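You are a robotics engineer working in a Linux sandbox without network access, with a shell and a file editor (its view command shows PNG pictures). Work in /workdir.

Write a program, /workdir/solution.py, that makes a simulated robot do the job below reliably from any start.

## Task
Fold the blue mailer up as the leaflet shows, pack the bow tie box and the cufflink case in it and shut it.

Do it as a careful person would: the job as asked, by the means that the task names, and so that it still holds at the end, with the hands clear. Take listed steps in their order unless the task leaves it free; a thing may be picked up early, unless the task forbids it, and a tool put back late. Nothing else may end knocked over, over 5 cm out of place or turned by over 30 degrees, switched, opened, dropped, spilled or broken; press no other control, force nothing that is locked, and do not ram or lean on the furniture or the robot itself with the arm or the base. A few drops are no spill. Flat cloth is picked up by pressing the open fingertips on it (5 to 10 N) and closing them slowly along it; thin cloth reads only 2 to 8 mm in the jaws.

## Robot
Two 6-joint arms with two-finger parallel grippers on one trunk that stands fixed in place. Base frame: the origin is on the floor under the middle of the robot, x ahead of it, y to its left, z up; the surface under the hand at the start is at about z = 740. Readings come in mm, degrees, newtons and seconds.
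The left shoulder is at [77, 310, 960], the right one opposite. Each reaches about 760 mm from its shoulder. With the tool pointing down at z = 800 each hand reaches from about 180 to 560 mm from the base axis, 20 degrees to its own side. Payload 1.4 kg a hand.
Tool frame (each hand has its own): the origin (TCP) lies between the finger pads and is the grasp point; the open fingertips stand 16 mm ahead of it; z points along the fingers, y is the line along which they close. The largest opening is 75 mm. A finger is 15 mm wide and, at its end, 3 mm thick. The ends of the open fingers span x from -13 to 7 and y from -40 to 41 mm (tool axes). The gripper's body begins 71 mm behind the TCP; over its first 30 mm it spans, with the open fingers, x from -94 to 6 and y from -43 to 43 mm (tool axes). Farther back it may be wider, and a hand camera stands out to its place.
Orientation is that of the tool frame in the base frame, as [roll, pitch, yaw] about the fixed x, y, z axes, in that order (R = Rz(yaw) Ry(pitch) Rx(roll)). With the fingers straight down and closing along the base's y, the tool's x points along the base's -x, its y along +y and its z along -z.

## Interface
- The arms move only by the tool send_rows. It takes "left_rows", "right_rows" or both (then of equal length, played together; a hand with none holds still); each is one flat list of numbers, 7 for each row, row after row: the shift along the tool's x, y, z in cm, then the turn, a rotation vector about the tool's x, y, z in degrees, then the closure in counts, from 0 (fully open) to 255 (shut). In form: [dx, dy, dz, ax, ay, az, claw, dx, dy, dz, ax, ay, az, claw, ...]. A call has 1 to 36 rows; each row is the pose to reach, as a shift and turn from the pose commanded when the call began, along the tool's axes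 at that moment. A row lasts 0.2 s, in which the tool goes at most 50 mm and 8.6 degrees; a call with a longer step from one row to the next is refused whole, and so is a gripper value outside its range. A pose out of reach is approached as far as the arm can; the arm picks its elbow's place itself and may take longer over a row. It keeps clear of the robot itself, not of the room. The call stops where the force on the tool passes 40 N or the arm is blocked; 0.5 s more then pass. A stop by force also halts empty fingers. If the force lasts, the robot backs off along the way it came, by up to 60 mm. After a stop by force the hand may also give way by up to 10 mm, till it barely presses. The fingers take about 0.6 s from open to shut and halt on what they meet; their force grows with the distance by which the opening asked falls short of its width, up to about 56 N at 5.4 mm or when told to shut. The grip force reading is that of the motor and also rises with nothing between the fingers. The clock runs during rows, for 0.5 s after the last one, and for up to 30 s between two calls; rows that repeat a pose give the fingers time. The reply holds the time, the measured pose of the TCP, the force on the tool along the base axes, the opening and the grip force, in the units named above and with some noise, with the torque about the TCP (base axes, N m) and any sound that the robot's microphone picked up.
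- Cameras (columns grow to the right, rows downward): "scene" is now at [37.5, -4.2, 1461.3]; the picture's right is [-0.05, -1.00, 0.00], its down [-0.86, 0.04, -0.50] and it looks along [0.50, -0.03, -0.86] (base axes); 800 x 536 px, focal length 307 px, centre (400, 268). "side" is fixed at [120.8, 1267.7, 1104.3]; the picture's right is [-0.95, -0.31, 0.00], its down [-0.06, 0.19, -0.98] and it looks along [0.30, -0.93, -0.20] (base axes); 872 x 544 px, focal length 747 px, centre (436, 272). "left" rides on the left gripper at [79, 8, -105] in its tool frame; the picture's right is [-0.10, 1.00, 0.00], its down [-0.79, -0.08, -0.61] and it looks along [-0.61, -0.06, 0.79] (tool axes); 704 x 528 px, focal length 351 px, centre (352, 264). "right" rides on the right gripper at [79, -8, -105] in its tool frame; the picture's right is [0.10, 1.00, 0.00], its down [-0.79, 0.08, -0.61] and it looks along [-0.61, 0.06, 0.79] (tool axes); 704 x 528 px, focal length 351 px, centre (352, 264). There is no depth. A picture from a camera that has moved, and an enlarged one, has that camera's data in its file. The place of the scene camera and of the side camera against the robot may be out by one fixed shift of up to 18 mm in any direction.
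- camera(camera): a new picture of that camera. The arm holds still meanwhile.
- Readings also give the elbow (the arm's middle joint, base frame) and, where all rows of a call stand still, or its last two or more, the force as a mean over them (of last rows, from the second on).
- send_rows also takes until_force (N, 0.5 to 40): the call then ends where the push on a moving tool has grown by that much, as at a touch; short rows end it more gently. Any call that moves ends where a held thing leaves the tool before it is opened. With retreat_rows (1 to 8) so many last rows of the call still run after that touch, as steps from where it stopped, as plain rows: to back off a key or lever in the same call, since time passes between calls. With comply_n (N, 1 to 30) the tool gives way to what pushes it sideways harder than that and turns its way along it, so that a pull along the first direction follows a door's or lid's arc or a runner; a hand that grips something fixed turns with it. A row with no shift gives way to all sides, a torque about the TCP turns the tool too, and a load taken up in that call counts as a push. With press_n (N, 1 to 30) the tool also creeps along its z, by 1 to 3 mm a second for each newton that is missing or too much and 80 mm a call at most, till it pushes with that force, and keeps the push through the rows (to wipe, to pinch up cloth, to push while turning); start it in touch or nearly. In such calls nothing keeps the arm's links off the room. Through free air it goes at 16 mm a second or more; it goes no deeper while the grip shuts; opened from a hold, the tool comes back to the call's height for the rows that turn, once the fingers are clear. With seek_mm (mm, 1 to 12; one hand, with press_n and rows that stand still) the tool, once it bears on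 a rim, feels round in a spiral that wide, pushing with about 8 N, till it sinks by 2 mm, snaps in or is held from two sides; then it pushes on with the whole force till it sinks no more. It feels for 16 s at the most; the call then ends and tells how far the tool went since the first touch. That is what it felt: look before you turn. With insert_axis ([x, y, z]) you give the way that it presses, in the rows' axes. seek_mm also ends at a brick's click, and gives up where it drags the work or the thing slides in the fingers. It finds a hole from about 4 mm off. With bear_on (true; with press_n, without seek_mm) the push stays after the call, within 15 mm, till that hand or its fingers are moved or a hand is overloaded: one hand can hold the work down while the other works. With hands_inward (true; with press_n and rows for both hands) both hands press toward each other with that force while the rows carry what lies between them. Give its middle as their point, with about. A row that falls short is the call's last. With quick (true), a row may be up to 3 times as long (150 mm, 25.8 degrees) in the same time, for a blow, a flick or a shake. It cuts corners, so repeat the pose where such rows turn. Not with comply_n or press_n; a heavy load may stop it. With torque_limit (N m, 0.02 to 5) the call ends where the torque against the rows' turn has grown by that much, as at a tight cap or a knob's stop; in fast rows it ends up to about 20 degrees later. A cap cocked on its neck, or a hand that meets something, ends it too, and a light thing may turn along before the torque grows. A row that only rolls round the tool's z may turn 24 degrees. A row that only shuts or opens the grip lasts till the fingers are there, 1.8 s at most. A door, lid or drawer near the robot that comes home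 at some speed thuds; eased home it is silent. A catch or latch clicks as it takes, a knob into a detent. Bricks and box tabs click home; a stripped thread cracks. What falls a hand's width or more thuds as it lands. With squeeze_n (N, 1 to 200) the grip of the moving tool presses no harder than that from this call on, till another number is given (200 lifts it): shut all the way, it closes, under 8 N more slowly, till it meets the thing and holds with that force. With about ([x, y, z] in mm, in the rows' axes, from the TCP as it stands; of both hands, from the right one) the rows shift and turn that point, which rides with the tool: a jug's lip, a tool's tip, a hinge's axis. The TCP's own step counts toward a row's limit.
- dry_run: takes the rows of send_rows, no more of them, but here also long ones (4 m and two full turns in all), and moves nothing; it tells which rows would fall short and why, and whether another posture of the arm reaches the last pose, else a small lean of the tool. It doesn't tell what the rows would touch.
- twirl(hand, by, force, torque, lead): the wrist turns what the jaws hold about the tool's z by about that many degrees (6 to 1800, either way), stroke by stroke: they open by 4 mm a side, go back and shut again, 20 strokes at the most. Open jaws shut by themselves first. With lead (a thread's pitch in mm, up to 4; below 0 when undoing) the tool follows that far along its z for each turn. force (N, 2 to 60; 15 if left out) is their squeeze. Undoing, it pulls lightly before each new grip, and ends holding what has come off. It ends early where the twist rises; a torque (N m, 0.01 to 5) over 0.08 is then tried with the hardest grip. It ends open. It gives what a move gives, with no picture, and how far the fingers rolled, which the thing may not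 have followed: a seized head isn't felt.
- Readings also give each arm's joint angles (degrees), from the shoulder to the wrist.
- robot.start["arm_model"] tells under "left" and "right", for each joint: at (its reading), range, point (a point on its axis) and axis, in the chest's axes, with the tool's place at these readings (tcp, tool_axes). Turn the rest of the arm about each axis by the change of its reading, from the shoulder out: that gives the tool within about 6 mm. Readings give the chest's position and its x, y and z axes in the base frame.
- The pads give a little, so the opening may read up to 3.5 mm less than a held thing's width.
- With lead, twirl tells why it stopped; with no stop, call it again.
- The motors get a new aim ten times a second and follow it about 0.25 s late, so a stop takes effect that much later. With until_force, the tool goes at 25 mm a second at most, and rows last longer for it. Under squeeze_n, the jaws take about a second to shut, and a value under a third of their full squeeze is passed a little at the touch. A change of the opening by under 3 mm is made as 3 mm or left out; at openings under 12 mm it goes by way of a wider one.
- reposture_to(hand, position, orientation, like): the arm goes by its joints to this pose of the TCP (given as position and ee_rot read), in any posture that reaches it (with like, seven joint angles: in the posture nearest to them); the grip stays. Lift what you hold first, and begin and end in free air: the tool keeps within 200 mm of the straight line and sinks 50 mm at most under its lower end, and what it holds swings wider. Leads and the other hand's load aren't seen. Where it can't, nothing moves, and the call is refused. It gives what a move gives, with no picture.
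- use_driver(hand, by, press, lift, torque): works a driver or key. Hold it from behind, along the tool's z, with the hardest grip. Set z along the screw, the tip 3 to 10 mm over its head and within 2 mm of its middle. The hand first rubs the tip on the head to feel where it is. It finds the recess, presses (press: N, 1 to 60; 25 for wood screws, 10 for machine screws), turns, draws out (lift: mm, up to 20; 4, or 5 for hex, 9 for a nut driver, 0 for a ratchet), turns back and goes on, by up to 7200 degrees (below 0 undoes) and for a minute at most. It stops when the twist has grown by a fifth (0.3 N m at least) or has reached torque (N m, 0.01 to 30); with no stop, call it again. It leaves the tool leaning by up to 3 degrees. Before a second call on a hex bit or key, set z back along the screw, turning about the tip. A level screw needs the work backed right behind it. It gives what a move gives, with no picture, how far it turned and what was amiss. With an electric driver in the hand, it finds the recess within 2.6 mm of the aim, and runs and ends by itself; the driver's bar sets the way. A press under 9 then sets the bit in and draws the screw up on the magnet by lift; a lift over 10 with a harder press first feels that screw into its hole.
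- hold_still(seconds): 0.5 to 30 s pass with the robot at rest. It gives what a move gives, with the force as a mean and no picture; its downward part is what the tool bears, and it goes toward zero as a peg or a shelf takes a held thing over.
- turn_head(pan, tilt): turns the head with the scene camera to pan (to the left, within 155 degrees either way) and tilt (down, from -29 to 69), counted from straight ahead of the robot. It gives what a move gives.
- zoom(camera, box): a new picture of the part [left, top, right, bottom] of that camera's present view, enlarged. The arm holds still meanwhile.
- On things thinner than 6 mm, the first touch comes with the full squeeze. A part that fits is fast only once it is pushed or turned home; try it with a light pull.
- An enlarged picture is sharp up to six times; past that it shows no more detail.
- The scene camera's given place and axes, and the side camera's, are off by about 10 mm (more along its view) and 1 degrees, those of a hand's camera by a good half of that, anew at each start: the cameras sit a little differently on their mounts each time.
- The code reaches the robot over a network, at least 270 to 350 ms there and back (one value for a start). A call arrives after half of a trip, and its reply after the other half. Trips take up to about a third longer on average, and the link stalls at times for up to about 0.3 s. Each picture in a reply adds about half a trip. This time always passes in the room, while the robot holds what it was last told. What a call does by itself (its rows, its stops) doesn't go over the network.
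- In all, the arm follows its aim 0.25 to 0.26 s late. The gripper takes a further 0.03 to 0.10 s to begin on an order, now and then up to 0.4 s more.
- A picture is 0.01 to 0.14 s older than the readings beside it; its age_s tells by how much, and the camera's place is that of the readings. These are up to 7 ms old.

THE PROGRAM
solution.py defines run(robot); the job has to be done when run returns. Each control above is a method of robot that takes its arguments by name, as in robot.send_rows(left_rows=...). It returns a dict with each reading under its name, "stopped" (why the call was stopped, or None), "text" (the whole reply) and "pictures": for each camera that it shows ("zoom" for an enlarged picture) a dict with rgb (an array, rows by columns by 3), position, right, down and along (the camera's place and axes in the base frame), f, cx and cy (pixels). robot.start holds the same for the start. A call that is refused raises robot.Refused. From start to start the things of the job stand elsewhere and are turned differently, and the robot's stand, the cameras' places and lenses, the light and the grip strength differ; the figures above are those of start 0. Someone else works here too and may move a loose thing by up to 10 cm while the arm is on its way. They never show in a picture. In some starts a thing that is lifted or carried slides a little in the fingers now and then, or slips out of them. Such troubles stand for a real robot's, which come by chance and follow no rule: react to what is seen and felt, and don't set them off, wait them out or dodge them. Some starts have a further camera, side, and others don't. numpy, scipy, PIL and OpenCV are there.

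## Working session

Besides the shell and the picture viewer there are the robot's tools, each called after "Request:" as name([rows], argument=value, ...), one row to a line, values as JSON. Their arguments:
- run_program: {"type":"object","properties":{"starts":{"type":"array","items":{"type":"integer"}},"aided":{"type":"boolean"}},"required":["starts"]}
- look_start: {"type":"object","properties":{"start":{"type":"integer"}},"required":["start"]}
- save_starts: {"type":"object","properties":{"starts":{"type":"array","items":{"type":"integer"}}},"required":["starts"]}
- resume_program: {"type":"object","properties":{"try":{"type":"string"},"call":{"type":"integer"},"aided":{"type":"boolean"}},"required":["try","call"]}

Start 0 reads:
clock: 0.0
left_position: [348.8, 497.7, 952.5]
left_ee_rot: [178.8, 0.2, -179.8]
left_force: [-0.1, 0.3, -0.5]
left_wrist_torque: [0.04, -0.02, 0.01]
left_grip_width: 75.1
left_grasp_force: 0.0
left_joint angles: [-30.4, 25.1, 0.0, 80.1, 74.1, 90.9, -30.2]
left_elbow: [174.0, 366.9, 1198.9]
right_position: [338.1, -204.3, 952.3]
right_ee_rot: [179.5, 0.3, -180.0]
right_force: [-0.4, 0.7, -0.2]
right_wrist_torque: [0.0, 0.04, -0.01]
right_grip_width: 75.1
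right_grasp_force: 0.0
right_joint angles: [16.3, 13.9, 0.0, 95.2, 70.5, 89.6, 16.3]
right_elbow: [140.0, -277.2, 1215.9]
chest position: [-0.2, -0.1, 959.9]
chest axes: [[1.0, -0.0002, 0.0], [0.0002, 1.0, 0.0], [0.0, 0.0, 1.0]]
head pan, tilt: [-2.8, 59.7]
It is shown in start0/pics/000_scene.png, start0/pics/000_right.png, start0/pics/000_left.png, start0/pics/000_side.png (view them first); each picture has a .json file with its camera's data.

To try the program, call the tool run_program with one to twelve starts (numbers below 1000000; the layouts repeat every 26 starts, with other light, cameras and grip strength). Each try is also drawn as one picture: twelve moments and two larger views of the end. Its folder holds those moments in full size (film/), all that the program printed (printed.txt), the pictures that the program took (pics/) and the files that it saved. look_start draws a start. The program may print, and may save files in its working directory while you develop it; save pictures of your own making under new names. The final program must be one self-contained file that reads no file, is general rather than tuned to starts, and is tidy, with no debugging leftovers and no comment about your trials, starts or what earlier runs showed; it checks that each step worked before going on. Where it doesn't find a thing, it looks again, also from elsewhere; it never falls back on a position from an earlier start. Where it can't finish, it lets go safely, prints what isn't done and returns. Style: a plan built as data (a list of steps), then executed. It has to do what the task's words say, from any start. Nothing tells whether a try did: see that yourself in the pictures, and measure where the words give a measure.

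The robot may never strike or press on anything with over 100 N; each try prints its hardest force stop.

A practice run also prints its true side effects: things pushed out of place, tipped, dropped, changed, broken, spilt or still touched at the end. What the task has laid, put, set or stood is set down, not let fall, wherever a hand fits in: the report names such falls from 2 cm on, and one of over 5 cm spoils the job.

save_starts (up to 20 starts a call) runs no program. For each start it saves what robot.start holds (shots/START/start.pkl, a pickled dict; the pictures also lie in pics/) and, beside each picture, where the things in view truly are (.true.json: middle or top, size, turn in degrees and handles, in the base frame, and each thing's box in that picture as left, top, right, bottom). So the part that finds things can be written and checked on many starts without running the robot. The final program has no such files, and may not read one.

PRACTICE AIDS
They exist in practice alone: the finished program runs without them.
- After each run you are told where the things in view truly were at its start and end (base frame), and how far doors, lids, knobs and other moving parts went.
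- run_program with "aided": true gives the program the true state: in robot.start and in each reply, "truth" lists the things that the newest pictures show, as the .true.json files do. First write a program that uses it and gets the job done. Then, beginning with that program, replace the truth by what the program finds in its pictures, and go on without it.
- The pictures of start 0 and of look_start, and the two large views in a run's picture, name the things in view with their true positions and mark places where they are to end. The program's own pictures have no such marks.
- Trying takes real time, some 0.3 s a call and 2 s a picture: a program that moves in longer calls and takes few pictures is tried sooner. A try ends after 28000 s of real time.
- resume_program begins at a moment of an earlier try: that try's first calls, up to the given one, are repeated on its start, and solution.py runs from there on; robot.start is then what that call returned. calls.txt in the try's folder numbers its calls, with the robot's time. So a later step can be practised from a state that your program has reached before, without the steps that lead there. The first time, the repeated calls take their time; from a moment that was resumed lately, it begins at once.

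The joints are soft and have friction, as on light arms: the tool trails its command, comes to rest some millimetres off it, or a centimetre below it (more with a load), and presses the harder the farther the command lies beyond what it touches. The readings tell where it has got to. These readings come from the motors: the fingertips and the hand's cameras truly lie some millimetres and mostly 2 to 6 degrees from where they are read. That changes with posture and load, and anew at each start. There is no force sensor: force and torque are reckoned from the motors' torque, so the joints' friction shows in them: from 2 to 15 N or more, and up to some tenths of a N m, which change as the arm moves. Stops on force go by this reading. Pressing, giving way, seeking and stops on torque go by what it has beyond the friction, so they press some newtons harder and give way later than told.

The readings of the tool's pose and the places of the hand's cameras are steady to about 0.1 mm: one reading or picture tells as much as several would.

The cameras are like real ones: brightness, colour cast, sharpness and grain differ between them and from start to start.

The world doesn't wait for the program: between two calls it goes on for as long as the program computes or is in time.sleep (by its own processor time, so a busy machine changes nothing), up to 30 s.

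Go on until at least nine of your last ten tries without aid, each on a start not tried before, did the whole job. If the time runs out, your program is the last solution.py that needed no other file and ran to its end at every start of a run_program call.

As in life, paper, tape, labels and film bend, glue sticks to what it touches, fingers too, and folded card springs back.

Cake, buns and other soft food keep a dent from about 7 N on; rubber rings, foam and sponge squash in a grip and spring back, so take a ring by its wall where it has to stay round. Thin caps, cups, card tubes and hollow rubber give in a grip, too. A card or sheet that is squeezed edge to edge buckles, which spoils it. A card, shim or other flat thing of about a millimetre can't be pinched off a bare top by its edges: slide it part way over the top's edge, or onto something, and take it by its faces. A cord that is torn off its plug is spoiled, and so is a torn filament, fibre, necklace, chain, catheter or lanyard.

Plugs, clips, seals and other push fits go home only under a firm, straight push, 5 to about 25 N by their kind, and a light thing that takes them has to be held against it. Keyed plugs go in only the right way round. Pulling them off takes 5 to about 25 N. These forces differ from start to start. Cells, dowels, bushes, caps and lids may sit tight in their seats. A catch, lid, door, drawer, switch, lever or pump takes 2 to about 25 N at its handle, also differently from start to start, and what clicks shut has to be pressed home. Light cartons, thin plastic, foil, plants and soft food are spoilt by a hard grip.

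```bash
cd /workdir; ls -laR . | head -100; nproc; free -g; python3 -V
```

```text
.:
total 16
drwxr-xr-x  4 agent agent 4096 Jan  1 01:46 .
drwxr-xr-x 22 root  root  4096 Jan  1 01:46 ..
drwxr-xr-x  2 agent agent 4096 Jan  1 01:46 pics
drwxr-xr-x  3 agent agent 4096 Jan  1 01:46 start0

./pics:
total 8
drwxr-xr-x 2 agent agent 4096 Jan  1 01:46 .
drwxr-xr-x 4 agent agent 4096 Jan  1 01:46 ..

./start0:
total 12
drwxr-xr-x 3 agent agent 4096 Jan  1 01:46 .
drwxr-xr-x 4 agent agent 4096 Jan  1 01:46 ..
drwxr-xr-x 2 agent agent 4096 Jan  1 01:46 pics

./start0/pics:
total 2016
drwxr-xr-x 2 agent agent   4096 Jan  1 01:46 .
drwxr-xr-x 3 agent agent   4096 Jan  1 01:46 ..
-rw-r--r-- 1 agent agent    196 Jan  1  1970 000_left.json
-rw-r--r-- 1 agent agent 473047 Jan  1  1970 000_left.png
-rw-r--r-- 1 agent agent    196 Jan  1  1970 000_right.json
-rw-r--r-- 1 agent agent 498104 Jan  1  1970 000_right.png
-rw-r--r-- 1 agent agent    194 Jan  1  1970 000_scene.json
-rw-r--r-- 1 agent agent 518599 Jan  1  1970 000_scene.png
-rw-r--r-- 1 agent agent    198 Jan  1  1970 000_side.json
-rw-r--r-- 1 agent agent 544304 Jan  1  1970 000_side.png
2
               total        used        free      shared  buff/cache   available
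Mem:               3           0           3           0           0           3
Swap:              0           0           0
Python 3.13.15
```

View /workdir/start0/pics/000_scene.png

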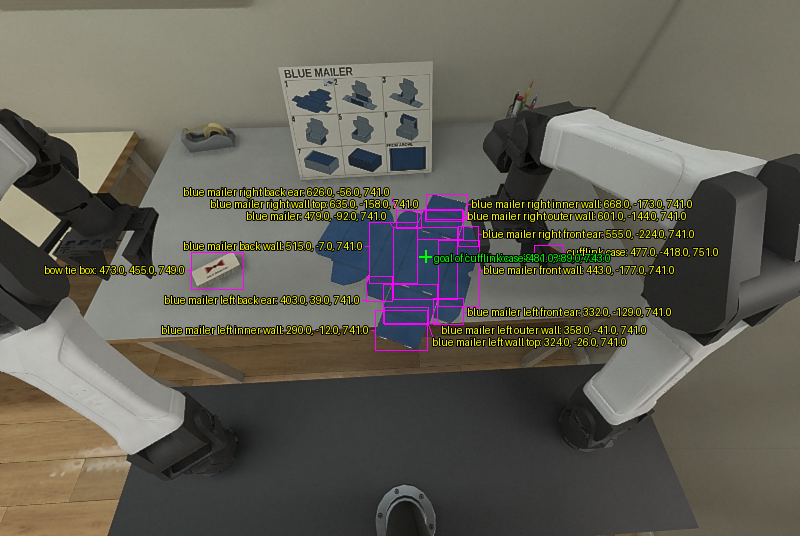

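View /workdir/start0/pics/000_right.png

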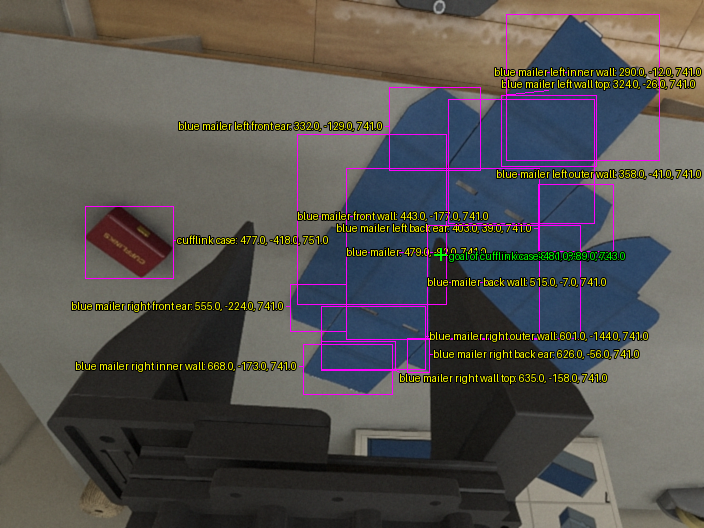

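View /workdir/start0/pics/000_left.png

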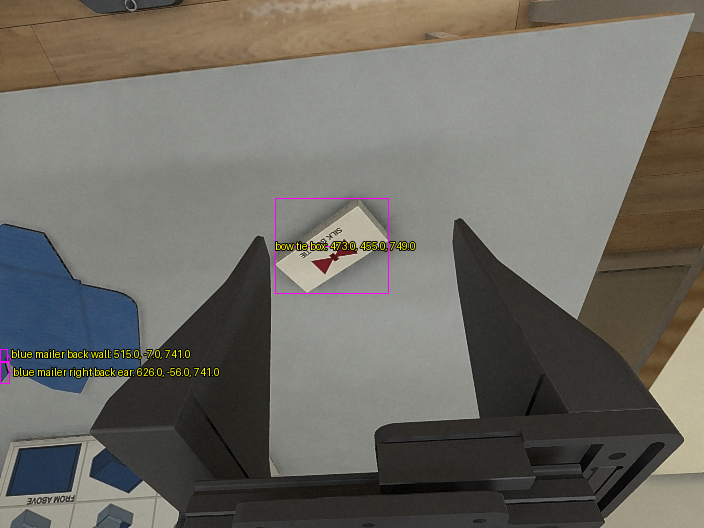

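View /workdir/start0/pics/000_side.png

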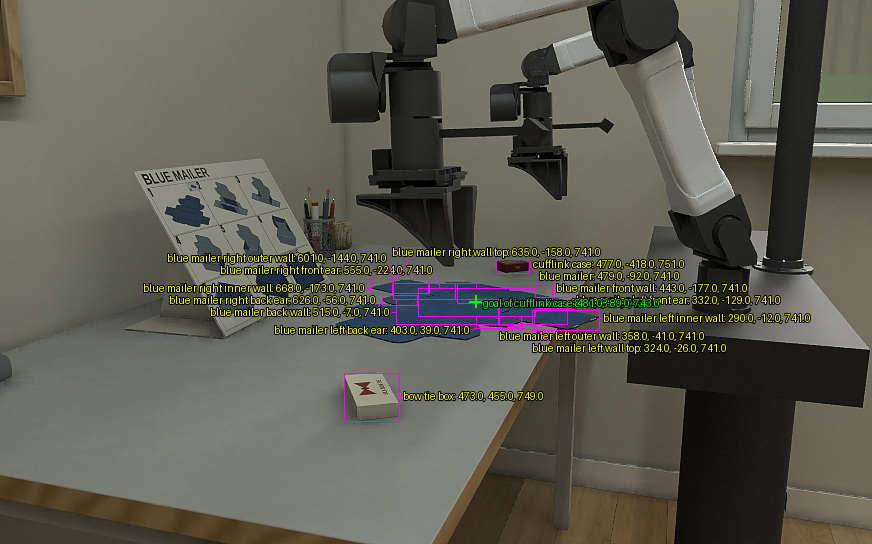

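Request:
save_starts(starts=[0,1,2,3,4,5,6,7,8,9,10,11,12,13,14,15,16,17,18,19])

```text
shots/0: start.pkl, pics/000_scene.true.json, pics/000_right.true.json, pics/000_left.true.json, pics/000_side.true.json
shots/1: start.pkl, pics/000_scene.true.json, pics/000_right.true.json, pics/000_left.true.json, pics/000_side.true.json
shots/2: start.pkl, pics/000_scene.true.json, pics/000_right.true.json, pics/000_left.true.json, pics/000_side.true.json
shots/3: start.pkl, pics/000_scene.true.json, pics/000_right.true.json, pics/000_left.true.json, pics/000_side.true.json
shots/4: start.pkl, pics/000_scene.true.json, pics/000_right.true.json, pics/000_left.true.json, pics/000_side.true.json
shots/5: start.pkl, pics/000_scene.true.json, pics/000_right.true.json, pics/000_left.true.json, pics/000_side.true.json
shots/6: start.pkl, pics/000_scene.true.json, pics/000_right.true.json, pics/000_left.true.json, pics/000_side.true.json
shots/7: start.pkl, pics/000_scene.true.json, pics/000_right.true.json, pics/000_left.true.json, pics/000_side.true.json
shots/8: start.pkl, pics/000_scene.true.json, pics/000_right.true.json, pics/000_left.true.json, pics/000_side.true.json
shots/9: start.pkl, pics/000_scene.true.json, pics/000_right.true.json, pics/000_left.true.json, pics/000_side.true.json
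shots/10: start.pkl, pics/000_scene.true.json, pics/000_right.true.json, pics/000_left.true.json, pics/000_side.true.json
shots/11: start.pkl, pics/000_scene.true.json, pics/000_right.true.json, pics/000_left.true.json, pics/000_side.true.json
shots/12: start.pkl, pics/000_scene.true.json, pics/000_right.true.json, pics/000_left.true.json, pics/000_side.true.json
shots/13: start.pkl, pics/000_scene.true.json, pics/000_right.true.json, pics/000_left.true.json, pics/000_side.true.json
shots/14: start.pkl, pics/000_scene.true.json, pics/000_right.true.json, pics/000_left.true.json, pics/000_side.true.json
shots/15: start.pkl, pics/000_scene.true.json, pics/000_right.true.json, pics/000_left.true.json, pics/000_side.true.json
shots/16: start.pkl, pics/000_scene.true.json, pics/000_right.true.json, pics/000_left.true.json, pics/000_side.true.json
shots/17: start.pkl, pics/000_scene.true.json, pics/000_right.true.json, pics/000_left.true.json, pics/000_side.true.json
shots/18: start.pkl, pics/000_scene.true.json, pics/000_right.true.json, pics/000_left.true.json, pics/000_side.true.json
shots/19: start.pkl, pics/000_scene.true.json, pics/000_right.true.json, pics/000_left.true.json, pics/000_side.true.json
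```

```bash
cd /workdir; cat start0/pics/*.json; pip list 2>/dev/null
```

```text
{"position": [268.9, 503.2, 1056.6], "right": [0.0937, 0.9954, 0.0194], "down": [0.7866, -0.0859, 0.6115], "along": [0.6104, -0.0421, -0.791], "f": 351.3, "cx": 352.0, "cy": 264.0, "age_s": 0.023}{"position": [258.6, -212.8, 1055.9], "right": [-0.0969, 0.9952, 0.0077], "down": [0.7848, 0.0716, 0.6156], "along": [0.6122, 0.0657, -0.788], "f": 351.3, "cx": 352.0, "cy": 264.0, "age_s": 0.024}{"position": [37.5, -4.2, 1461.3], "right": [-0.0498, -0.9988, 0.0], "down": [-0.8626, 0.043, -0.5041], "along": [0.5035, -0.0251, -0.8636], "f": 307.1, "cx": 400.0, "cy": 268.0, "age_s": 0.046}{"position": [120.8, 1267.7, 1104.3], "right": [-0.9511, -0.3087, 0.0], "down": [-0.0627, 0.1932, -0.9792], "along": [0.3023, -0.9313, -0.2031], "f": 747.3, "cx": 436.0, "cy": 272.0, "age_s": 0.033}
```

Request:
save_starts(starts=[20,21,22,23,24,25,26,27,28,29,30,31,32,33,34,35,36,37,38,39])

```text
shots/20: start.pkl, pics/000_scene.true.json, pics/000_right.true.json, pics/000_left.true.json, pics/000_side.true.json
shots/21: start.pkl, pics/000_scene.true.json, pics/000_right.true.json, pics/000_left.true.json, pics/000_side.true.json
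shots/22: start.pkl, pics/000_scene.true.json, pics/000_right.true.json, pics/000_left.true.json, pics/000_side.true.json
shots/23: start.pkl, pics/000_scene.true.json, pics/000_right.true.json, pics/000_left.true.json, pics/000_side.true.json
shots/24: start.pkl, pics/000_scene.true.json, pics/000_right.true.json, pics/000_left.true.json, pics/000_side.true.json
shots/25: start.pkl, pics/000_scene.true.json, pics/000_right.true.json, pics/000_left.true.json, pics/000_side.true.json
shots/26: start.pkl, pics/000_scene.true.json, pics/000_right.true.json, pics/000_left.true.json, pics/000_side.true.json
shots/27: start.pkl, pics/000_scene.true.json, pics/000_right.true.json, pics/000_left.true.json, pics/000_side.true.json
shots/28: start.pkl, pics/000_scene.true.json, pics/000_right.true.json, pics/000_left.true.json, pics/000_side.true.json
shots/29: start.pkl, pics/000_scene.true.json, pics/000_right.true.json, pics/000_left.true.json, pics/000_side.true.json
shots/30: start.pkl, pics/000_scene.true.json, pics/000_right.true.json, pics/000_left.true.json, pics/000_side.true.json
shots/31: start.pkl, pics/000_scene.true.json, pics/000_right.true.json, pics/000_left.true.json, pics/000_side.true.json
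shots/32: start.pkl, pics/000_scene.true.json, pics/000_right.true.json, pics/000_left.true.json, pics/000_side.true.json
shots/33: start.pkl, pics/000_scene.true.json, pics/000_right.true.json, pics/000_left.true.json, pics/000_side.true.json
shots/34: start.pkl, pics/000_scene.true.json, pics/000_right.true.json, pics/000_left.true.json, pics/000_side.true.json
shots/35: start.pkl, pics/000_scene.true.json, pics/000_right.true.json, pics/000_left.true.json, pics/000_side.true.json
shots/36: start.pkl, pics/000_scene.true.json, pics/000_right.true.json, pics/000_left.true.json, pics/000_side.true.json
shots/37: start.pkl, pics/000_scene.true.json, pics/000_right.true.json, pics/000_left.true.json, pics/000_side.true.json
shots/38: start.pkl, pics/000_scene.true.json, pics/000_right.true.json, pics/000_left.true.json, pics/000_side.true.json
shots/39: start.pkl, pics/000_scene.true.json, pics/000_right.true.json, pics/000_left.true.json, pics/000_side.true.json
```

```bash
cd /workdir; ls shots/0/pics; cat shots/0/pics/000_scene.true.json; python3 -c "
import pickle
d=pickle.load(open('shots/0/start.pkl','rb'))
for k,v in d.items():
    if k=='pictures':
        for c,p in v.items(): print(c,{a:(b if a!='rgb' else b.shape) for a,b in p.items()})
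    else: print(k,':',v)
"; python3 -c "
import numpy, scipy, cv2, PIL; print(numpy.__version__, scipy.__version__, cv2.__version__, PIL.__version__)
import importlib
for m in ['matplotlib','mujoco','skimage','sklearn','numba']:
    try: importlib.import_module(m); print(m,'ok')
    except Exception as e: print(m,'no')
"
```

```text
000_left.json
000_left.png
000_left.true.json
000_right.json
000_right.png
000_right.true.json
000_scene.json
000_scene.png
000_scene.true.json
000_side.json
000_side.png
000_side.true.json
{"time_s": 0.0, "things": [{"name": "blue mailer", "centre": [479.0, -92.0, 741.0], "size": [196.0, 118.0, 3.0], "yaw": -23.0, "tilt": 0, "foot_top_z": [740.0, 743.0], "box": [393, 227, 457, 299]}, {"name": "bow tie box", "centre": [473.0, 455.0, 749.0], "size": [110.0, 50.0, 19.0], "yaw": -57.0, "tilt": 0, "foot_top_z": [740.0, 759.0], "box": [191, 252, 243, 289]}, {"name": "blue mailer inside", "top": [481.0, -89.0, 743.0], "size": [152.0, 91.0], "yaw": -23.0}, {"name": "cufflink case", "centre": [477.0, -418.0, 751.0], "size": [66.0, 46.0, 22.0], "yaw": -136.0, "tilt": 0, "foot_top_z": [740.0, 762.0], "box": [534, 245, 563, 259]}, {"name": "blue mailer left front ear", "centre": [332.0, -129.0, 741.0], "handles": [[314.0, -117.0, 741.0]], "moves": "turns", "axis": [0.39, 0.92, 0.0], "pivot": [355.0, -141.0, 741.0], "now": -0.0, "shut_open": [90.0, 0.0], "box": [433, 298, 463, 324]}, {"name": "blue mailer front wall", "centre": [443.0, -177.0, 741.0], "moves": "turns", "axis": [-0.92, 0.39, 0.0], "pivot": [456.0, -147.0, 741.0], "now": 0.0, "shut_open": [90.0, 0.0], "box": [438, 240, 479, 306]}, {"name": "blue mailer left outer wall", "centre": [358.0, -41.0, 741.0], "moves": "turns", "axis": [0.39, 0.92, 0.0], "pivot": [389.0, -54.0, 741.0], "now": -0.0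, "shut_open": [90.0, 0.0], "box": [383, 284, 437, 323]}, {"name": "blue mailer left wall top", "centre": [324.0, -26.0, 741.0], "moves": "turns", "axis": [0.39, 0.92, 0.0], "pivot": [327.0, -28.0, 741.0], "now": -0.0, "shut_open": [90.0, 0.0], "box": [384, 307, 428, 324]}, {"name": "blue mailer left inner wall", "centre": [290.0, -12.0, 741.0], "handles": [[267.0, -2.0, 741.0]], "moves": "turns", "axis": [0.39, 0.92, 0.0], "pivot": [321.0, -25.0, 741.0], "now": -0.0, "shut_open": [90.0, 0.0], "box": [375, 310, 427, 350]}, {"name": "blue mailer right front ear", "centre": [555.0, -224.0, 741.0], "handles": [[576.0, -228.0, 741.0]], "moves": "turns", "axis": [-0.39, -0.92, 0.0], "pivot": [530.0, -215.0, 741.0], "now": -0.0, "shut_open": [90.0, 0.0], "box": [458, 226, 478, 246]}, {"name": "blue mailer left back ear", "centre": [403.0, 39.0, 741.0], "handles": [[383.0, 43.0, 741.0]], "moves": "turns", "axis": [0.39, 0.92, 0.0], "pivot": [428.0, 30.0, 741.0], "now": 0.0, "shut_open": [90.0, 0.0], "box": [366, 276, 392, 301]}, {"name": "blue mailer back wall", "centre": [515.0, -7.0, 741.0], "moves": "turns", "axis": [0.92, -0.39, 0.0], "pivot": [502.0, -38.0, 741.0], "now": -0.0, "shut_open": [90.0, 0.0], "box": [369, 222, 417, 283]}, {"name": "blue mailer right outer wall", "centre": [601.0, -144.0, 741.0], "moves": "turns", "axis": [-0.39, -0.92, 0.0], "pivot": [570.0, -131.0, 741.0], "now": -0.0, "shut_open": [90.0, 0.0], "box": [417, 210, 463, 239]}, {"name": "blue mailer right wall top", "centre": [635.0, -158.0, 741.0], "moves": "turns", "axis": [-0.39, -0.92, 0.0], "pivot": [631.0, -157.0, 741.0], "now": 0.0, "shut_open": [90.0, 0.0], "box": [425, 209, 462, 221]}, {"name": "blue mailer right back ear", "centre": [626.0, -56.0, 741.0], "handles": [[644.0, -68.0, 741.0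]], "moves": "turns", "axis": [-0.39, -0.92, 0.0], "pivot": [603.0, -44.0, 741.0], "now": 0.0, "shut_open": [90.0, 0.0], "box": [396, 210, 421, 228]}, {"name": "blue mailer right inner wall", "centre": [668.0, -173.0, 741.0], "handles": [[691.0, -182.0, 741.0]], "moves": "turns", "axis": [-0.39, -0.92, 0.0], "pivot": [637.0, -160.0, 741.0], "now": 0.0, "shut_open": [90.0, 0.0], "box": [426, 194, 467, 219]}]}stopped : None
text : clock: 0.0
left_position: [348.8, 497.7, 952.5]
left_ee_rot: [178.8, 0.2, -179.8]
left_force: [-0.1, 0.3, -0.5]
left_wrist_torque: [0.04, -0.02, 0.01]
left_grip_width: 75.1
left_grasp_force: 0.0
left_joint angles: [-30.4, 25.1, 0.0, 80.1, 74.1, 90.9, -30.2]
left_elbow: [174.0, 366.9, 1198.9]
right_position: [338.1, -204.3, 952.3]
right_ee_rot: [179.5, 0.3, -180.0]
right_force: [-0.4, 0.7, -0.2]
right_wrist_torque: [0.0, 0.04, -0.01]
right_grip_width: 75.1
right_grasp_force: 0.0
right_joint angles: [16.3, 13.9, 0.0, 95.2, 70.5, 89.6, 16.3]
right_elbow: [140.0, -277.2, 1215.9]
chest position: [-0.2, -0.1, 959.9]
chest axes: [[1.0, -0.0002, 0.0], [0.0002, 1.0, 0.0], [0.0, 0.0, 1.0]]
head pan, tilt: [-2.8, 59.7]
clock : 0.0
left_position : [348.8, 497.7, 952.5]
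left_ee_rot : [178.8, 0.2, -179.8]
left_force : [-0.1, 0.3, -0.5]
left_wrist_torque : [0.04, -0.02, 0.01]
left_grip_width : 75.1
left_grasp_force : 0.0
left_joint angles : [-30.4, 25.1, 0.0, 80.1, 74.1, 90.9, -30.2]
left_elbow : [174.0, 366.9, 1198.9]
right_position : [338.1, -204.3, 952.3]
right_ee_rot : [179.5, 0.3, -180.0]
right_force : [-0.4, 0.7, -0.2]
right_wrist_torque : [0.0, 0.04, -0.01]
right_grip_width : 75.1
right_grasp_force : 0.0
right_joint angles : [16.3, 13.9, 0.0, 95.2, 70.5, 89.6, 16.3]
right_elbow : [140.0, -277.2, 1215.9]
chest position : [-0.2, -0.1, 959.9]
chest axes : [[1.0, -0.0002, 0.0], [0.0002, 1.0, 0.0], [0.0, 0.0, 1.0]]
head pan, tilt : [-2.8, 59.7]
scene {'position': array([  37.5,   -4.2, 1461.3]), 'right': array([-0.0498, -0.9988,  0.    ]), 'down': array([-0.8626,  0.043 , -0.5041]), 'along': array([ 0.5035, -0.0251, -0.8636]), 'f': 307.1, 'cx': 400.0, 'cy': 268.0, 'age_s': 0.046, 'rgb': (536, 800, 3)}
right {'position': array([ 258.6, -212.8, 1055.9]), 'right': array([-0.0969,  0.9952,  0.0077]), 'down': array([0.7848, 0.0716, 0.6156]), 'along': array([ 0.6122,  0.0657, -0.788 ]), 'f': 351.3, 'cx': 352.0, 'cy': 264.0, 'age_s': 0.024, 'rgb': (528, 704, 3)}
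left {'position': array([ 268.9,  503.2, 1056.6]), 'right': array([0.0937, 0.9954, 0.0194]), 'down': array([ 0.7866, -0.0859,  0.6115]), 'along': array([ 0.6104, -0.0421, -0.791 ]), 'f': 351.3, 'cx': 352.0, 'cy': 264.0, 'age_s': 0.023, 'rgb': (528, 704, 3)}
side {'position': array([ 120.8, 1267.7, 1104.3]), 'right': array([-0.9511, -0.3087,  0.    ]), 'down': array([-0.0627,  0.1932, -0.9792]), 'along': array([ 0.3023, -0.9313, -0.2031]), 'f': 747.3, 'cx': 436.0, 'cy': 272.0, 'age_s': 0.033, 'rgb': (544, 872, 3)}
arm_model : {'left': {'at': [-30.38, 25.06, 0.0, 80.11, 74.12, 90.92, -30.15], 'range': [[-148.0, 173.0], [-88.0, 118.0], [0.0, 0.0], [2.0, 175.0], [-88.0, 88.0], [2.0, 178.0], [-118.0, 118.0]], 'point': [[60.0, 300.0, -40.9], [77.3, 310.1, 0.0], [77.3, 310.1, 0.0], [173.7, 366.6, 239.1], [391.3, 494.2, 232.9], [426.1, 514.6, 159.4], [392.2, 495.4, 123.6]], 'axis': [[0.0, 0.0, -1.0], [-0.5057, 0.8627, 0.0], [0.0, 0.0, 0.0], [-0.5057, 0.8627, 0.0], [-0.5057, 0.8627, 0.0], [0.8626, 0.5057, 0.0124], [-0.0026, -0.0201, 0.9998]], 'slides': [False, False, False, False, False, False, False], 'tcp': [348.5, 497.8, -7.5], 'tool_axes': [[-1.0, -0.004, -0.0027], [-0.004, 0.9998, 0.0201], [0.0026, 0.0201, -0.9998]]}, 'right': {'at': [16.32, 13.87, 0.0, 95.19, 70.52, 89.57, 16.33], 'range': [[-148.0, 173.0], [-88.0, 118.0], [0.0, 0.0], [2.0, 175.0], [-88.0, 88.0], [2.0, 178.0], [-118.0, 118.0]], 'point': [[60.0, -300.0, -40.9], [79.2, -294.4, 0.0], [79.2, -294.4, 0.0], [139.9, -276.6, 256.3], [381.0, -206.0, 233.0], [419.4, -194.8, 159.3], [381.7, -205.6, 123.7]], 'axis': [[0.0, 0.0, 1.0], [-0.281, 0.9597, 0.0], [0.0, 0.0, 0.0], [-0.281, 0.9597, 0.0], [-0.281, 0.9597, 0.0], [-0.9597, -0.2809, -0.0073], [0.0049, 0.0092, -0.9999]], 'slides': [False, False, False, False, False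, False, False], 'tcp': [338.3, -204.3, -7.5], 'tool_axes': [[-1.0, 0.0002, -0.0049], [0.0001, 1.0, 0.0092], [0.0049, 0.0092, -0.9999]]}}
2.3.5 1.16.1 4.12.0 12.3.0
matplotlib no
mujoco ok
skimage no
sklearn no
numba no
```

```bash
cd /workdir; mkdir -p dev view; cat > dev/montage.py <<'E'
import pickle,cv2,numpy as np,json,sys
for g in range(3):
    ims=[]
    for s in range(g*9,g*9+9):
        d=pickle.load(open(f'shots/{s}/start.pkl','rb'))
        im=d['pictures']['scene']['rgb'][30:400,80:720,::-1].copy()
        cv2.putText(im,str(s),(5,25),0,0.9,(0,255,255),2)
        ims.append(im)
    M=np.vstack([np.hstack(ims[i*3:i*3+3]) for i in range(3)])
    cv2.imwrite(f'view/m{g}.png',M)
for s in range(40):
    d=pickle.load(open(f'shots/{s}/start.pkl','rb'))
    T={}
    for c in d['pictures']:
        for t in json.load(open(f'shots/{s}/pics/000_{c}.true.json'))['things']: T[t['name']]=t
    m=[k for k in T if k.endswith('mailer')]
    print(s,[ (k,T[k]['centre'],T[k]['size'],T[k]['yaw']) for k in T if 'size' in T[k] and 'centre' in T[k]],list(d['pictures']))
E
python3 dev/montage.py
```

```text
0 [('blue mailer', [479.0, -92.0, 741.0], [196.0, 118.0, 3.0], -23.0), ('bow tie box', [473.0, 455.0, 749.0], [110.0, 50.0, 19.0], -57.0), ('cufflink case', [477.0, -418.0, 751.0], [66.0, 46.0, 22.0], -136.0)] ['scene', 'right', 'left', 'side']
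1 [('blue mailer', [417.0, -130.0, 741.0], [196.0, 118.0, 3.0], -12.0), ('bow tie box', [495.0, 308.0, 749.0], [110.0, 50.0, 19.0], -13.0), ('cufflink case', [450.0, -498.0, 751.0], [66.0, 46.0, 22.0], -16.0)] ['scene', 'right', 'left', 'side']
2 [('blue mailer', [474.0, 107.0, 741.0], [196.0, 118.0, 3.0], -57.0), ('bow tie box', [426.0, 407.0, 749.0], [110.0, 50.0, 19.0], -28.0), ('cufflink case', [355.0, -130.0, 751.0], [66.0, 46.0, 22.0], -104.0)] ['scene', 'right', 'left', 'side']
3 [('blue mailer', [467.0, 150.0, 741.0], [196.0, 118.0, 3.0], -163.0), ('bow tie box', [541.0, 377.0, 749.0], [110.0, 50.0, 19.0], -59.0), ('cufflink case', [519.0, -406.0, 751.0], [66.0, 46.0, 22.0], -173.0)] ['scene', 'right', 'left', 'side']
4 [('blue mailer', [447.0, 2.0, 741.0], [196.0, 118.0, 3.0], 38.0), ('bow tie box', [533.0, 450.0, 749.0], [110.0, 50.0, 19.0], 56.0), ('cufflink case', [506.0, -296.0, 751.0], [66.0, 46.0, 22.0], 116.0)] ['scene', 'right', 'left', 'side']
5 [('blue mailer', [369.0, -16.0, 741.0], [196.0, 118.0, 3.0], -108.0), ('bow tie box', [599.0, 265.0, 749.0], [110.0, 50.0, 19.0], -139.0), ('cufflink case', [318.0, -315.0, 751.0], [66.0, 46.0, 22.0], -94.0)] ['scene', 'right', 'left', 'side']
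6 [('blue mailer', [479.0, 24.0, 741.0], [196.0, 118.0, 3.0], -60.0), ('bow tie box', [353.0, 306.0, 749.0], [110.0, 50.0, 19.0], 23.0), ('cufflink case', [511.0, -413.0, 751.0], [66.0, 46.0, 22.0], 86.0)] ['scene', 'right', 'left', 'side']
7 [('blue mailer', [426.0, -64.0, 741.0], [196.0, 118.0, 3.0], -128.0), ('bow tie box', [303.0, 322.0, 749.0], [110.0, 50.0, 19.0], -12.0), ('cufflink case', [359.0, -355.0, 751.0], [66.0, 46.0, 22.0], 140.0)] ['scene', 'right', 'left', 'side']
8 [('blue mailer', [475.0, -46.0, 741.0], [196.0, 118.0, 3.0], -26.0), ('bow tie box', [485.0, 340.0, 749.0], [110.0, 50.0, 19.0], 73.0), ('cufflink case', [373.0, -247.0, 751.0], [66.0, 46.0, 22.0], 162.0)] ['scene', 'right', 'left', 'side']
9 [('blue mailer', [349.0, -9.0, 741.0], [196.0, 118.0, 3.0], -67.0), ('bow tie box', [513.0, 305.0, 749.0], [110.0, 50.0, 19.0], 89.0), ('cufflink case', [268.0, -333.0, 751.0], [66.0, 46.0, 22.0], 47.0)] ['scene', 'right', 'left', 'side']
10 [('blue mailer', [552.0, 69.0, 741.0], [196.0, 118.0, 3.0], 31.0), ('bow tie box', [589.0, 399.0, 749.0], [110.0, 50.0, 19.0], 170.0), ('cufflink case', [520.0, -401.0, 751.0], [66.0, 46.0, 22.0], 176.0)] ['scene', 'right', 'left', 'side']
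11 [('blue mailer', [404.0, 32.0, 741.0], [196.0, 118.0, 3.0], 125.0), ('bow tie box', [418.0, 324.0, 749.0], [110.0, 50.0, 19.0], 175.0), ('cufflink case', [401.0, -388.0, 751.0], [66.0, 46.0, 22.0], 32.0)] ['scene', 'right', 'left', 'side']
12 [('blue mailer', [329.0, 11.0, 741.0], [196.0, 118.0, 3.0], -82.0), ('bow tie box', [335.0, 408.0, 749.0], [110.0, 50.0, 19.0], -90.0), ('cufflink case', [321.0, -333.0, 751.0], [66.0, 46.0, 22.0], -99.0)] ['scene', 'right', 'left', 'side']
13 [('blue mailer', [399.0, 20.0, 741.0], [196.0, 118.0, 3.0], -76.0), ('bow tie box', [471.0, 278.0, 749.0], [110.0, 50.0, 19.0], 81.0), ('cufflink case', [536.0, -231.0, 751.0], [66.0, 46.0, 22.0], 69.0)] ['scene', 'right', 'left', 'side']
14 [('blue mailer', [386.0, 7.0, 741.0], [196.0, 118.0, 3.0], -48.0), ('bow tie box', [372.0, 307.0, 749.0], [110.0, 50.0, 19.0], -112.0), ('cufflink case', [224.0, -293.0, 751.0], [66.0, 46.0, 22.0], 41.0)] ['scene', 'right', 'left', 'side']
15 [('blue mailer', [508.0, -26.0, 741.0], [196.0, 118.0, 3.0], 46.0), ('bow tie box', [525.0, 390.0, 749.0], [110.0, 50.0, 19.0], 122.0), ('cufflink case', [510.0, -256.0, 751.0], [66.0, 46.0, 22.0], -168.0)] ['scene', 'right', 'left', 'side']
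16 [('blue mailer', [372.0, -27.0, 741.0], [196.0, 118.0, 3.0], -83.0), ('bow tie box', [512.0, 273.0, 749.0], [110.0, 50.0, 19.0], -146.0), ('cufflink case', [273.0, -410.0, 751.0], [66.0, 46.0, 22.0], 21.0)] ['scene', 'right', 'left', 'side']
17 [('blue mailer', [364.0, -75.0, 741.0], [196.0, 118.0, 3.0], -26.0), ('bow tie box', [558.0, 273.0, 749.0], [110.0, 50.0, 19.0], 92.0), ('cufflink case', [527.0, -327.0, 751.0], [66.0, 46.0, 22.0], 98.0)] ['scene', 'right', 'left', 'side']
18 [('blue mailer', [365.0, -35.0, 741.0], [196.0, 118.0, 3.0], -70.0), ('bow tie box', [516.0, 264.0, 749.0], [110.0, 50.0, 19.0], -38.0), ('cufflink case', [335.0, -439.0, 751.0], [66.0, 46.0, 22.0], -107.0)] ['scene', 'right', 'left', 'side']
19 [('blue mailer', [511.0, 108.0, 741.0], [196.0, 118.0, 3.0], 140.0), ('bow tie box', [606.0, 332.0, 749.0], [110.0, 50.0, 19.0], 113.0), ('cufflink case', [457.0, -252.0, 751.0], [66.0, 46.0, 22.0], -84.0)] ['scene', 'right', 'left', 'side']
20 [('blue mailer', [404.0, 44.0, 741.0], [196.0, 118.0, 3.0], -89.0), ('bow tie box', [325.0, 457.0, 749.0], [110.0, 50.0, 19.0], 139.0), ('cufflink case', [346.0, -343.0, 751.0], [66.0, 46.0, 22.0], 76.0)] ['scene', 'right', 'left', 'side']
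21 [('blue mailer', [406.0, 62.0, 741.0], [196.0, 118.0, 3.0], -25.0), ('bow tie box', [355.0, 410.0, 749.0], [110.0, 50.0, 19.0], -63.0), ('cufflink case', [363.0, -246.0, 751.0], [66.0, 46.0, 22.0], 12.0)] ['scene', 'right', 'left', 'side']
22 [('blue mailer', [433.0, -52.0, 741.0], [196.0, 118.0, 3.0], -89.0), ('bow tie box', [623.0, 231.0, 749.0], [110.0, 50.0, 19.0], 66.0), ('cufflink case', [551.0, -270.0, 751.0], [66.0, 46.0, 22.0], 177.0)] ['scene', 'right', 'left', 'side']
23 [('blue mailer', [512.0, 134.0, 741.0], [196.0, 118.0, 3.0], -164.0), ('bow tie box', [355.0, 379.0, 749.0], [110.0, 50.0, 19.0], -103.0), ('cufflink case', [420.0, -297.0, 751.0], [66.0, 46.0, 22.0], 97.0)] ['scene', 'right', 'left', 'side']
24 [('blue mailer', [423.0, 53.0, 741.0], [196.0, 118.0, 3.0], -34.0), ('bow tie box', [315.0, 457.0, 749.0], [110.0, 50.0, 19.0], 155.0), ('cufflink case', [309.0, -130.0, 751.0], [66.0, 46.0, 22.0], 96.0)] ['scene', 'right', 'left', 'side']
25 [('blue mailer', [506.0, 49.0, 741.0], [196.0, 118.0, 3.0], 2.0), ('bow tie box', [539.0, 423.0, 749.0], [110.0, 50.0, 19.0], -60.0), ('cufflink case', [368.0, -342.0, 751.0], [66.0, 46.0, 22.0], 36.0)] ['scene', 'right', 'left', 'side']
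26 [('blue mailer', [479.0, -92.0, 741.0], [196.0, 118.0, 3.0], -23.0), ('bow tie box', [473.0, 455.0, 749.0], [110.0, 50.0, 19.0], -57.0), ('cufflink case', [477.0, -418.0, 751.0], [66.0, 46.0, 22.0], -136.0)] ['scene', 'right', 'left', 'side']
27 [('blue mailer', [417.0, -130.0, 741.0], [196.0, 118.0, 3.0], -12.0), ('bow tie box', [495.0, 308.0, 749.0], [110.0, 50.0, 19.0], -13.0), ('cufflink case', [450.0, -498.0, 751.0], [66.0, 46.0, 22.0], -16.0)] ['scene', 'right', 'left', 'side']
28 [('blue mailer', [474.0, 107.0, 741.0], [196.0, 118.0, 3.0], -57.0), ('bow tie box', [426.0, 407.0, 749.0], [110.0, 50.0, 19.0], -28.0), ('cufflink case', [355.0, -130.0, 751.0], [66.0, 46.0, 22.0], -104.0)] ['scene', 'right', 'left', 'side']
29 [('blue mailer', [467.0, 150.0, 741.0], [196.0, 118.0, 3.0], -163.0), ('bow tie box', [541.0, 377.0, 749.0], [110.0, 50.0, 19.0], -59.0), ('cufflink case', [519.0, -406.0, 751.0], [66.0, 46.0, 22.0], -173.0)] ['scene', 'right', 'left', 'side']
30 [('blue mailer', [447.0, 2.0, 741.0], [196.0, 118.0, 3.0], 38.0), ('bow tie box', [533.0, 450.0, 749.0], [110.0, 50.0, 19.0], 56.0), ('cufflink case', [506.0, -296.0, 751.0], [66.0, 46.0, 22.0], 116.0)] ['scene', 'right', 'left', 'side']
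31 [('blue mailer', [369.0, -16.0, 741.0], [196.0, 118.0, 3.0], -108.0), ('bow tie box', [599.0, 265.0, 749.0], [110.0, 50.0, 19.0], -139.0), ('cufflink case', [318.0, -315.0, 751.0], [66.0, 46.0, 22.0], -94.0)] ['scene', 'right', 'left', 'side']
32 [('blue mailer', [479.0, 24.0, 741.0], [196.0, 118.0, 3.0], -60.0), ('bow tie box', [353.0, 306.0, 749.0], [110.0, 50.0, 19.0], 23.0), ('cufflink case', [511.0, -413.0, 751.0], [66.0, 46.0, 22.0], 86.0)] ['scene', 'right', 'left', 'side']
33 [('blue mailer', [426.0, -64.0, 741.0], [196.0, 118.0, 3.0], -128.0), ('bow tie box', [303.0, 322.0, 749.0], [110.0, 50.0, 19.0], -12.0), ('cufflink case', [359.0, -355.0, 751.0], [66.0, 46.0, 22.0], 140.0)] ['scene', 'right', 'left', 'side']
34 [('blue mailer', [475.0, -46.0, 741.0], [196.0, 118.0, 3.0], -26.0), ('bow tie box', [485.0, 340.0, 749.0], [110.0, 50.0, 19.0], 73.0), ('cufflink case', [373.0, -247.0, 751.0], [66.0, 46.0, 22.0], 162.0)] ['scene', 'right', 'left', 'side']
35 [('blue mailer', [349.0, -9.0, 741.0], [196.0, 118.0, 3.0], -67.0), ('bow tie box', [513.0, 305.0, 749.0], [110.0, 50.0, 19.0], 89.0), ('cufflink case', [268.0, -333.0, 751.0], [66.0, 46.0, 22.0], 47.0)] ['scene', 'right', 'left', 'side']
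36 [('blue mailer', [552.0, 69.0, 741.0], [196.0, 118.0, 3.0], 31.0), ('bow tie box', [589.0, 399.0, 749.0], [110.0, 50.0, 19.0], 170.0), ('cufflink case', [520.0, -401.0, 751.0], [66.0, 46.0, 22.0], 176.0)] ['scene', 'right', 'left', 'side']
37 [('blue mailer', [404.0, 32.0, 741.0], [196.0, 118.0, 3.0], 125.0), ('bow tie box', [418.0, 324.0, 749.0], [110.0, 50.0, 19.0], 175.0), ('cufflink case', [401.0, -388.0, 751.0], [66.0, 46.0, 22.0], 32.0)] ['scene', 'right', 'left', 'side']
38 [('blue mailer', [329.0, 11.0, 741.0], [196.0, 118.0, 3.0], -82.0), ('bow tie box', [335.0, 408.0, 749.0], [110.0, 50.0, 19.0], -90.0), ('cufflink case', [321.0, -333.0, 751.0], [66.0, 46.0, 22.0], -99.0)] ['scene', 'right', 'left', 'side']
39 [('blue mailer', [399.0, 20.0, 741.0], [196.0, 118.0, 3.0], -76.0), ('bow tie box', [471.0, 278.0, 749.0], [110.0, 50.0, 19.0], 81.0), ('cufflink case', [536.0, -231.0, 751.0], [66.0, 46.0, 22.0], 69.0)] ['scene', 'right', 'left', 'side']
```

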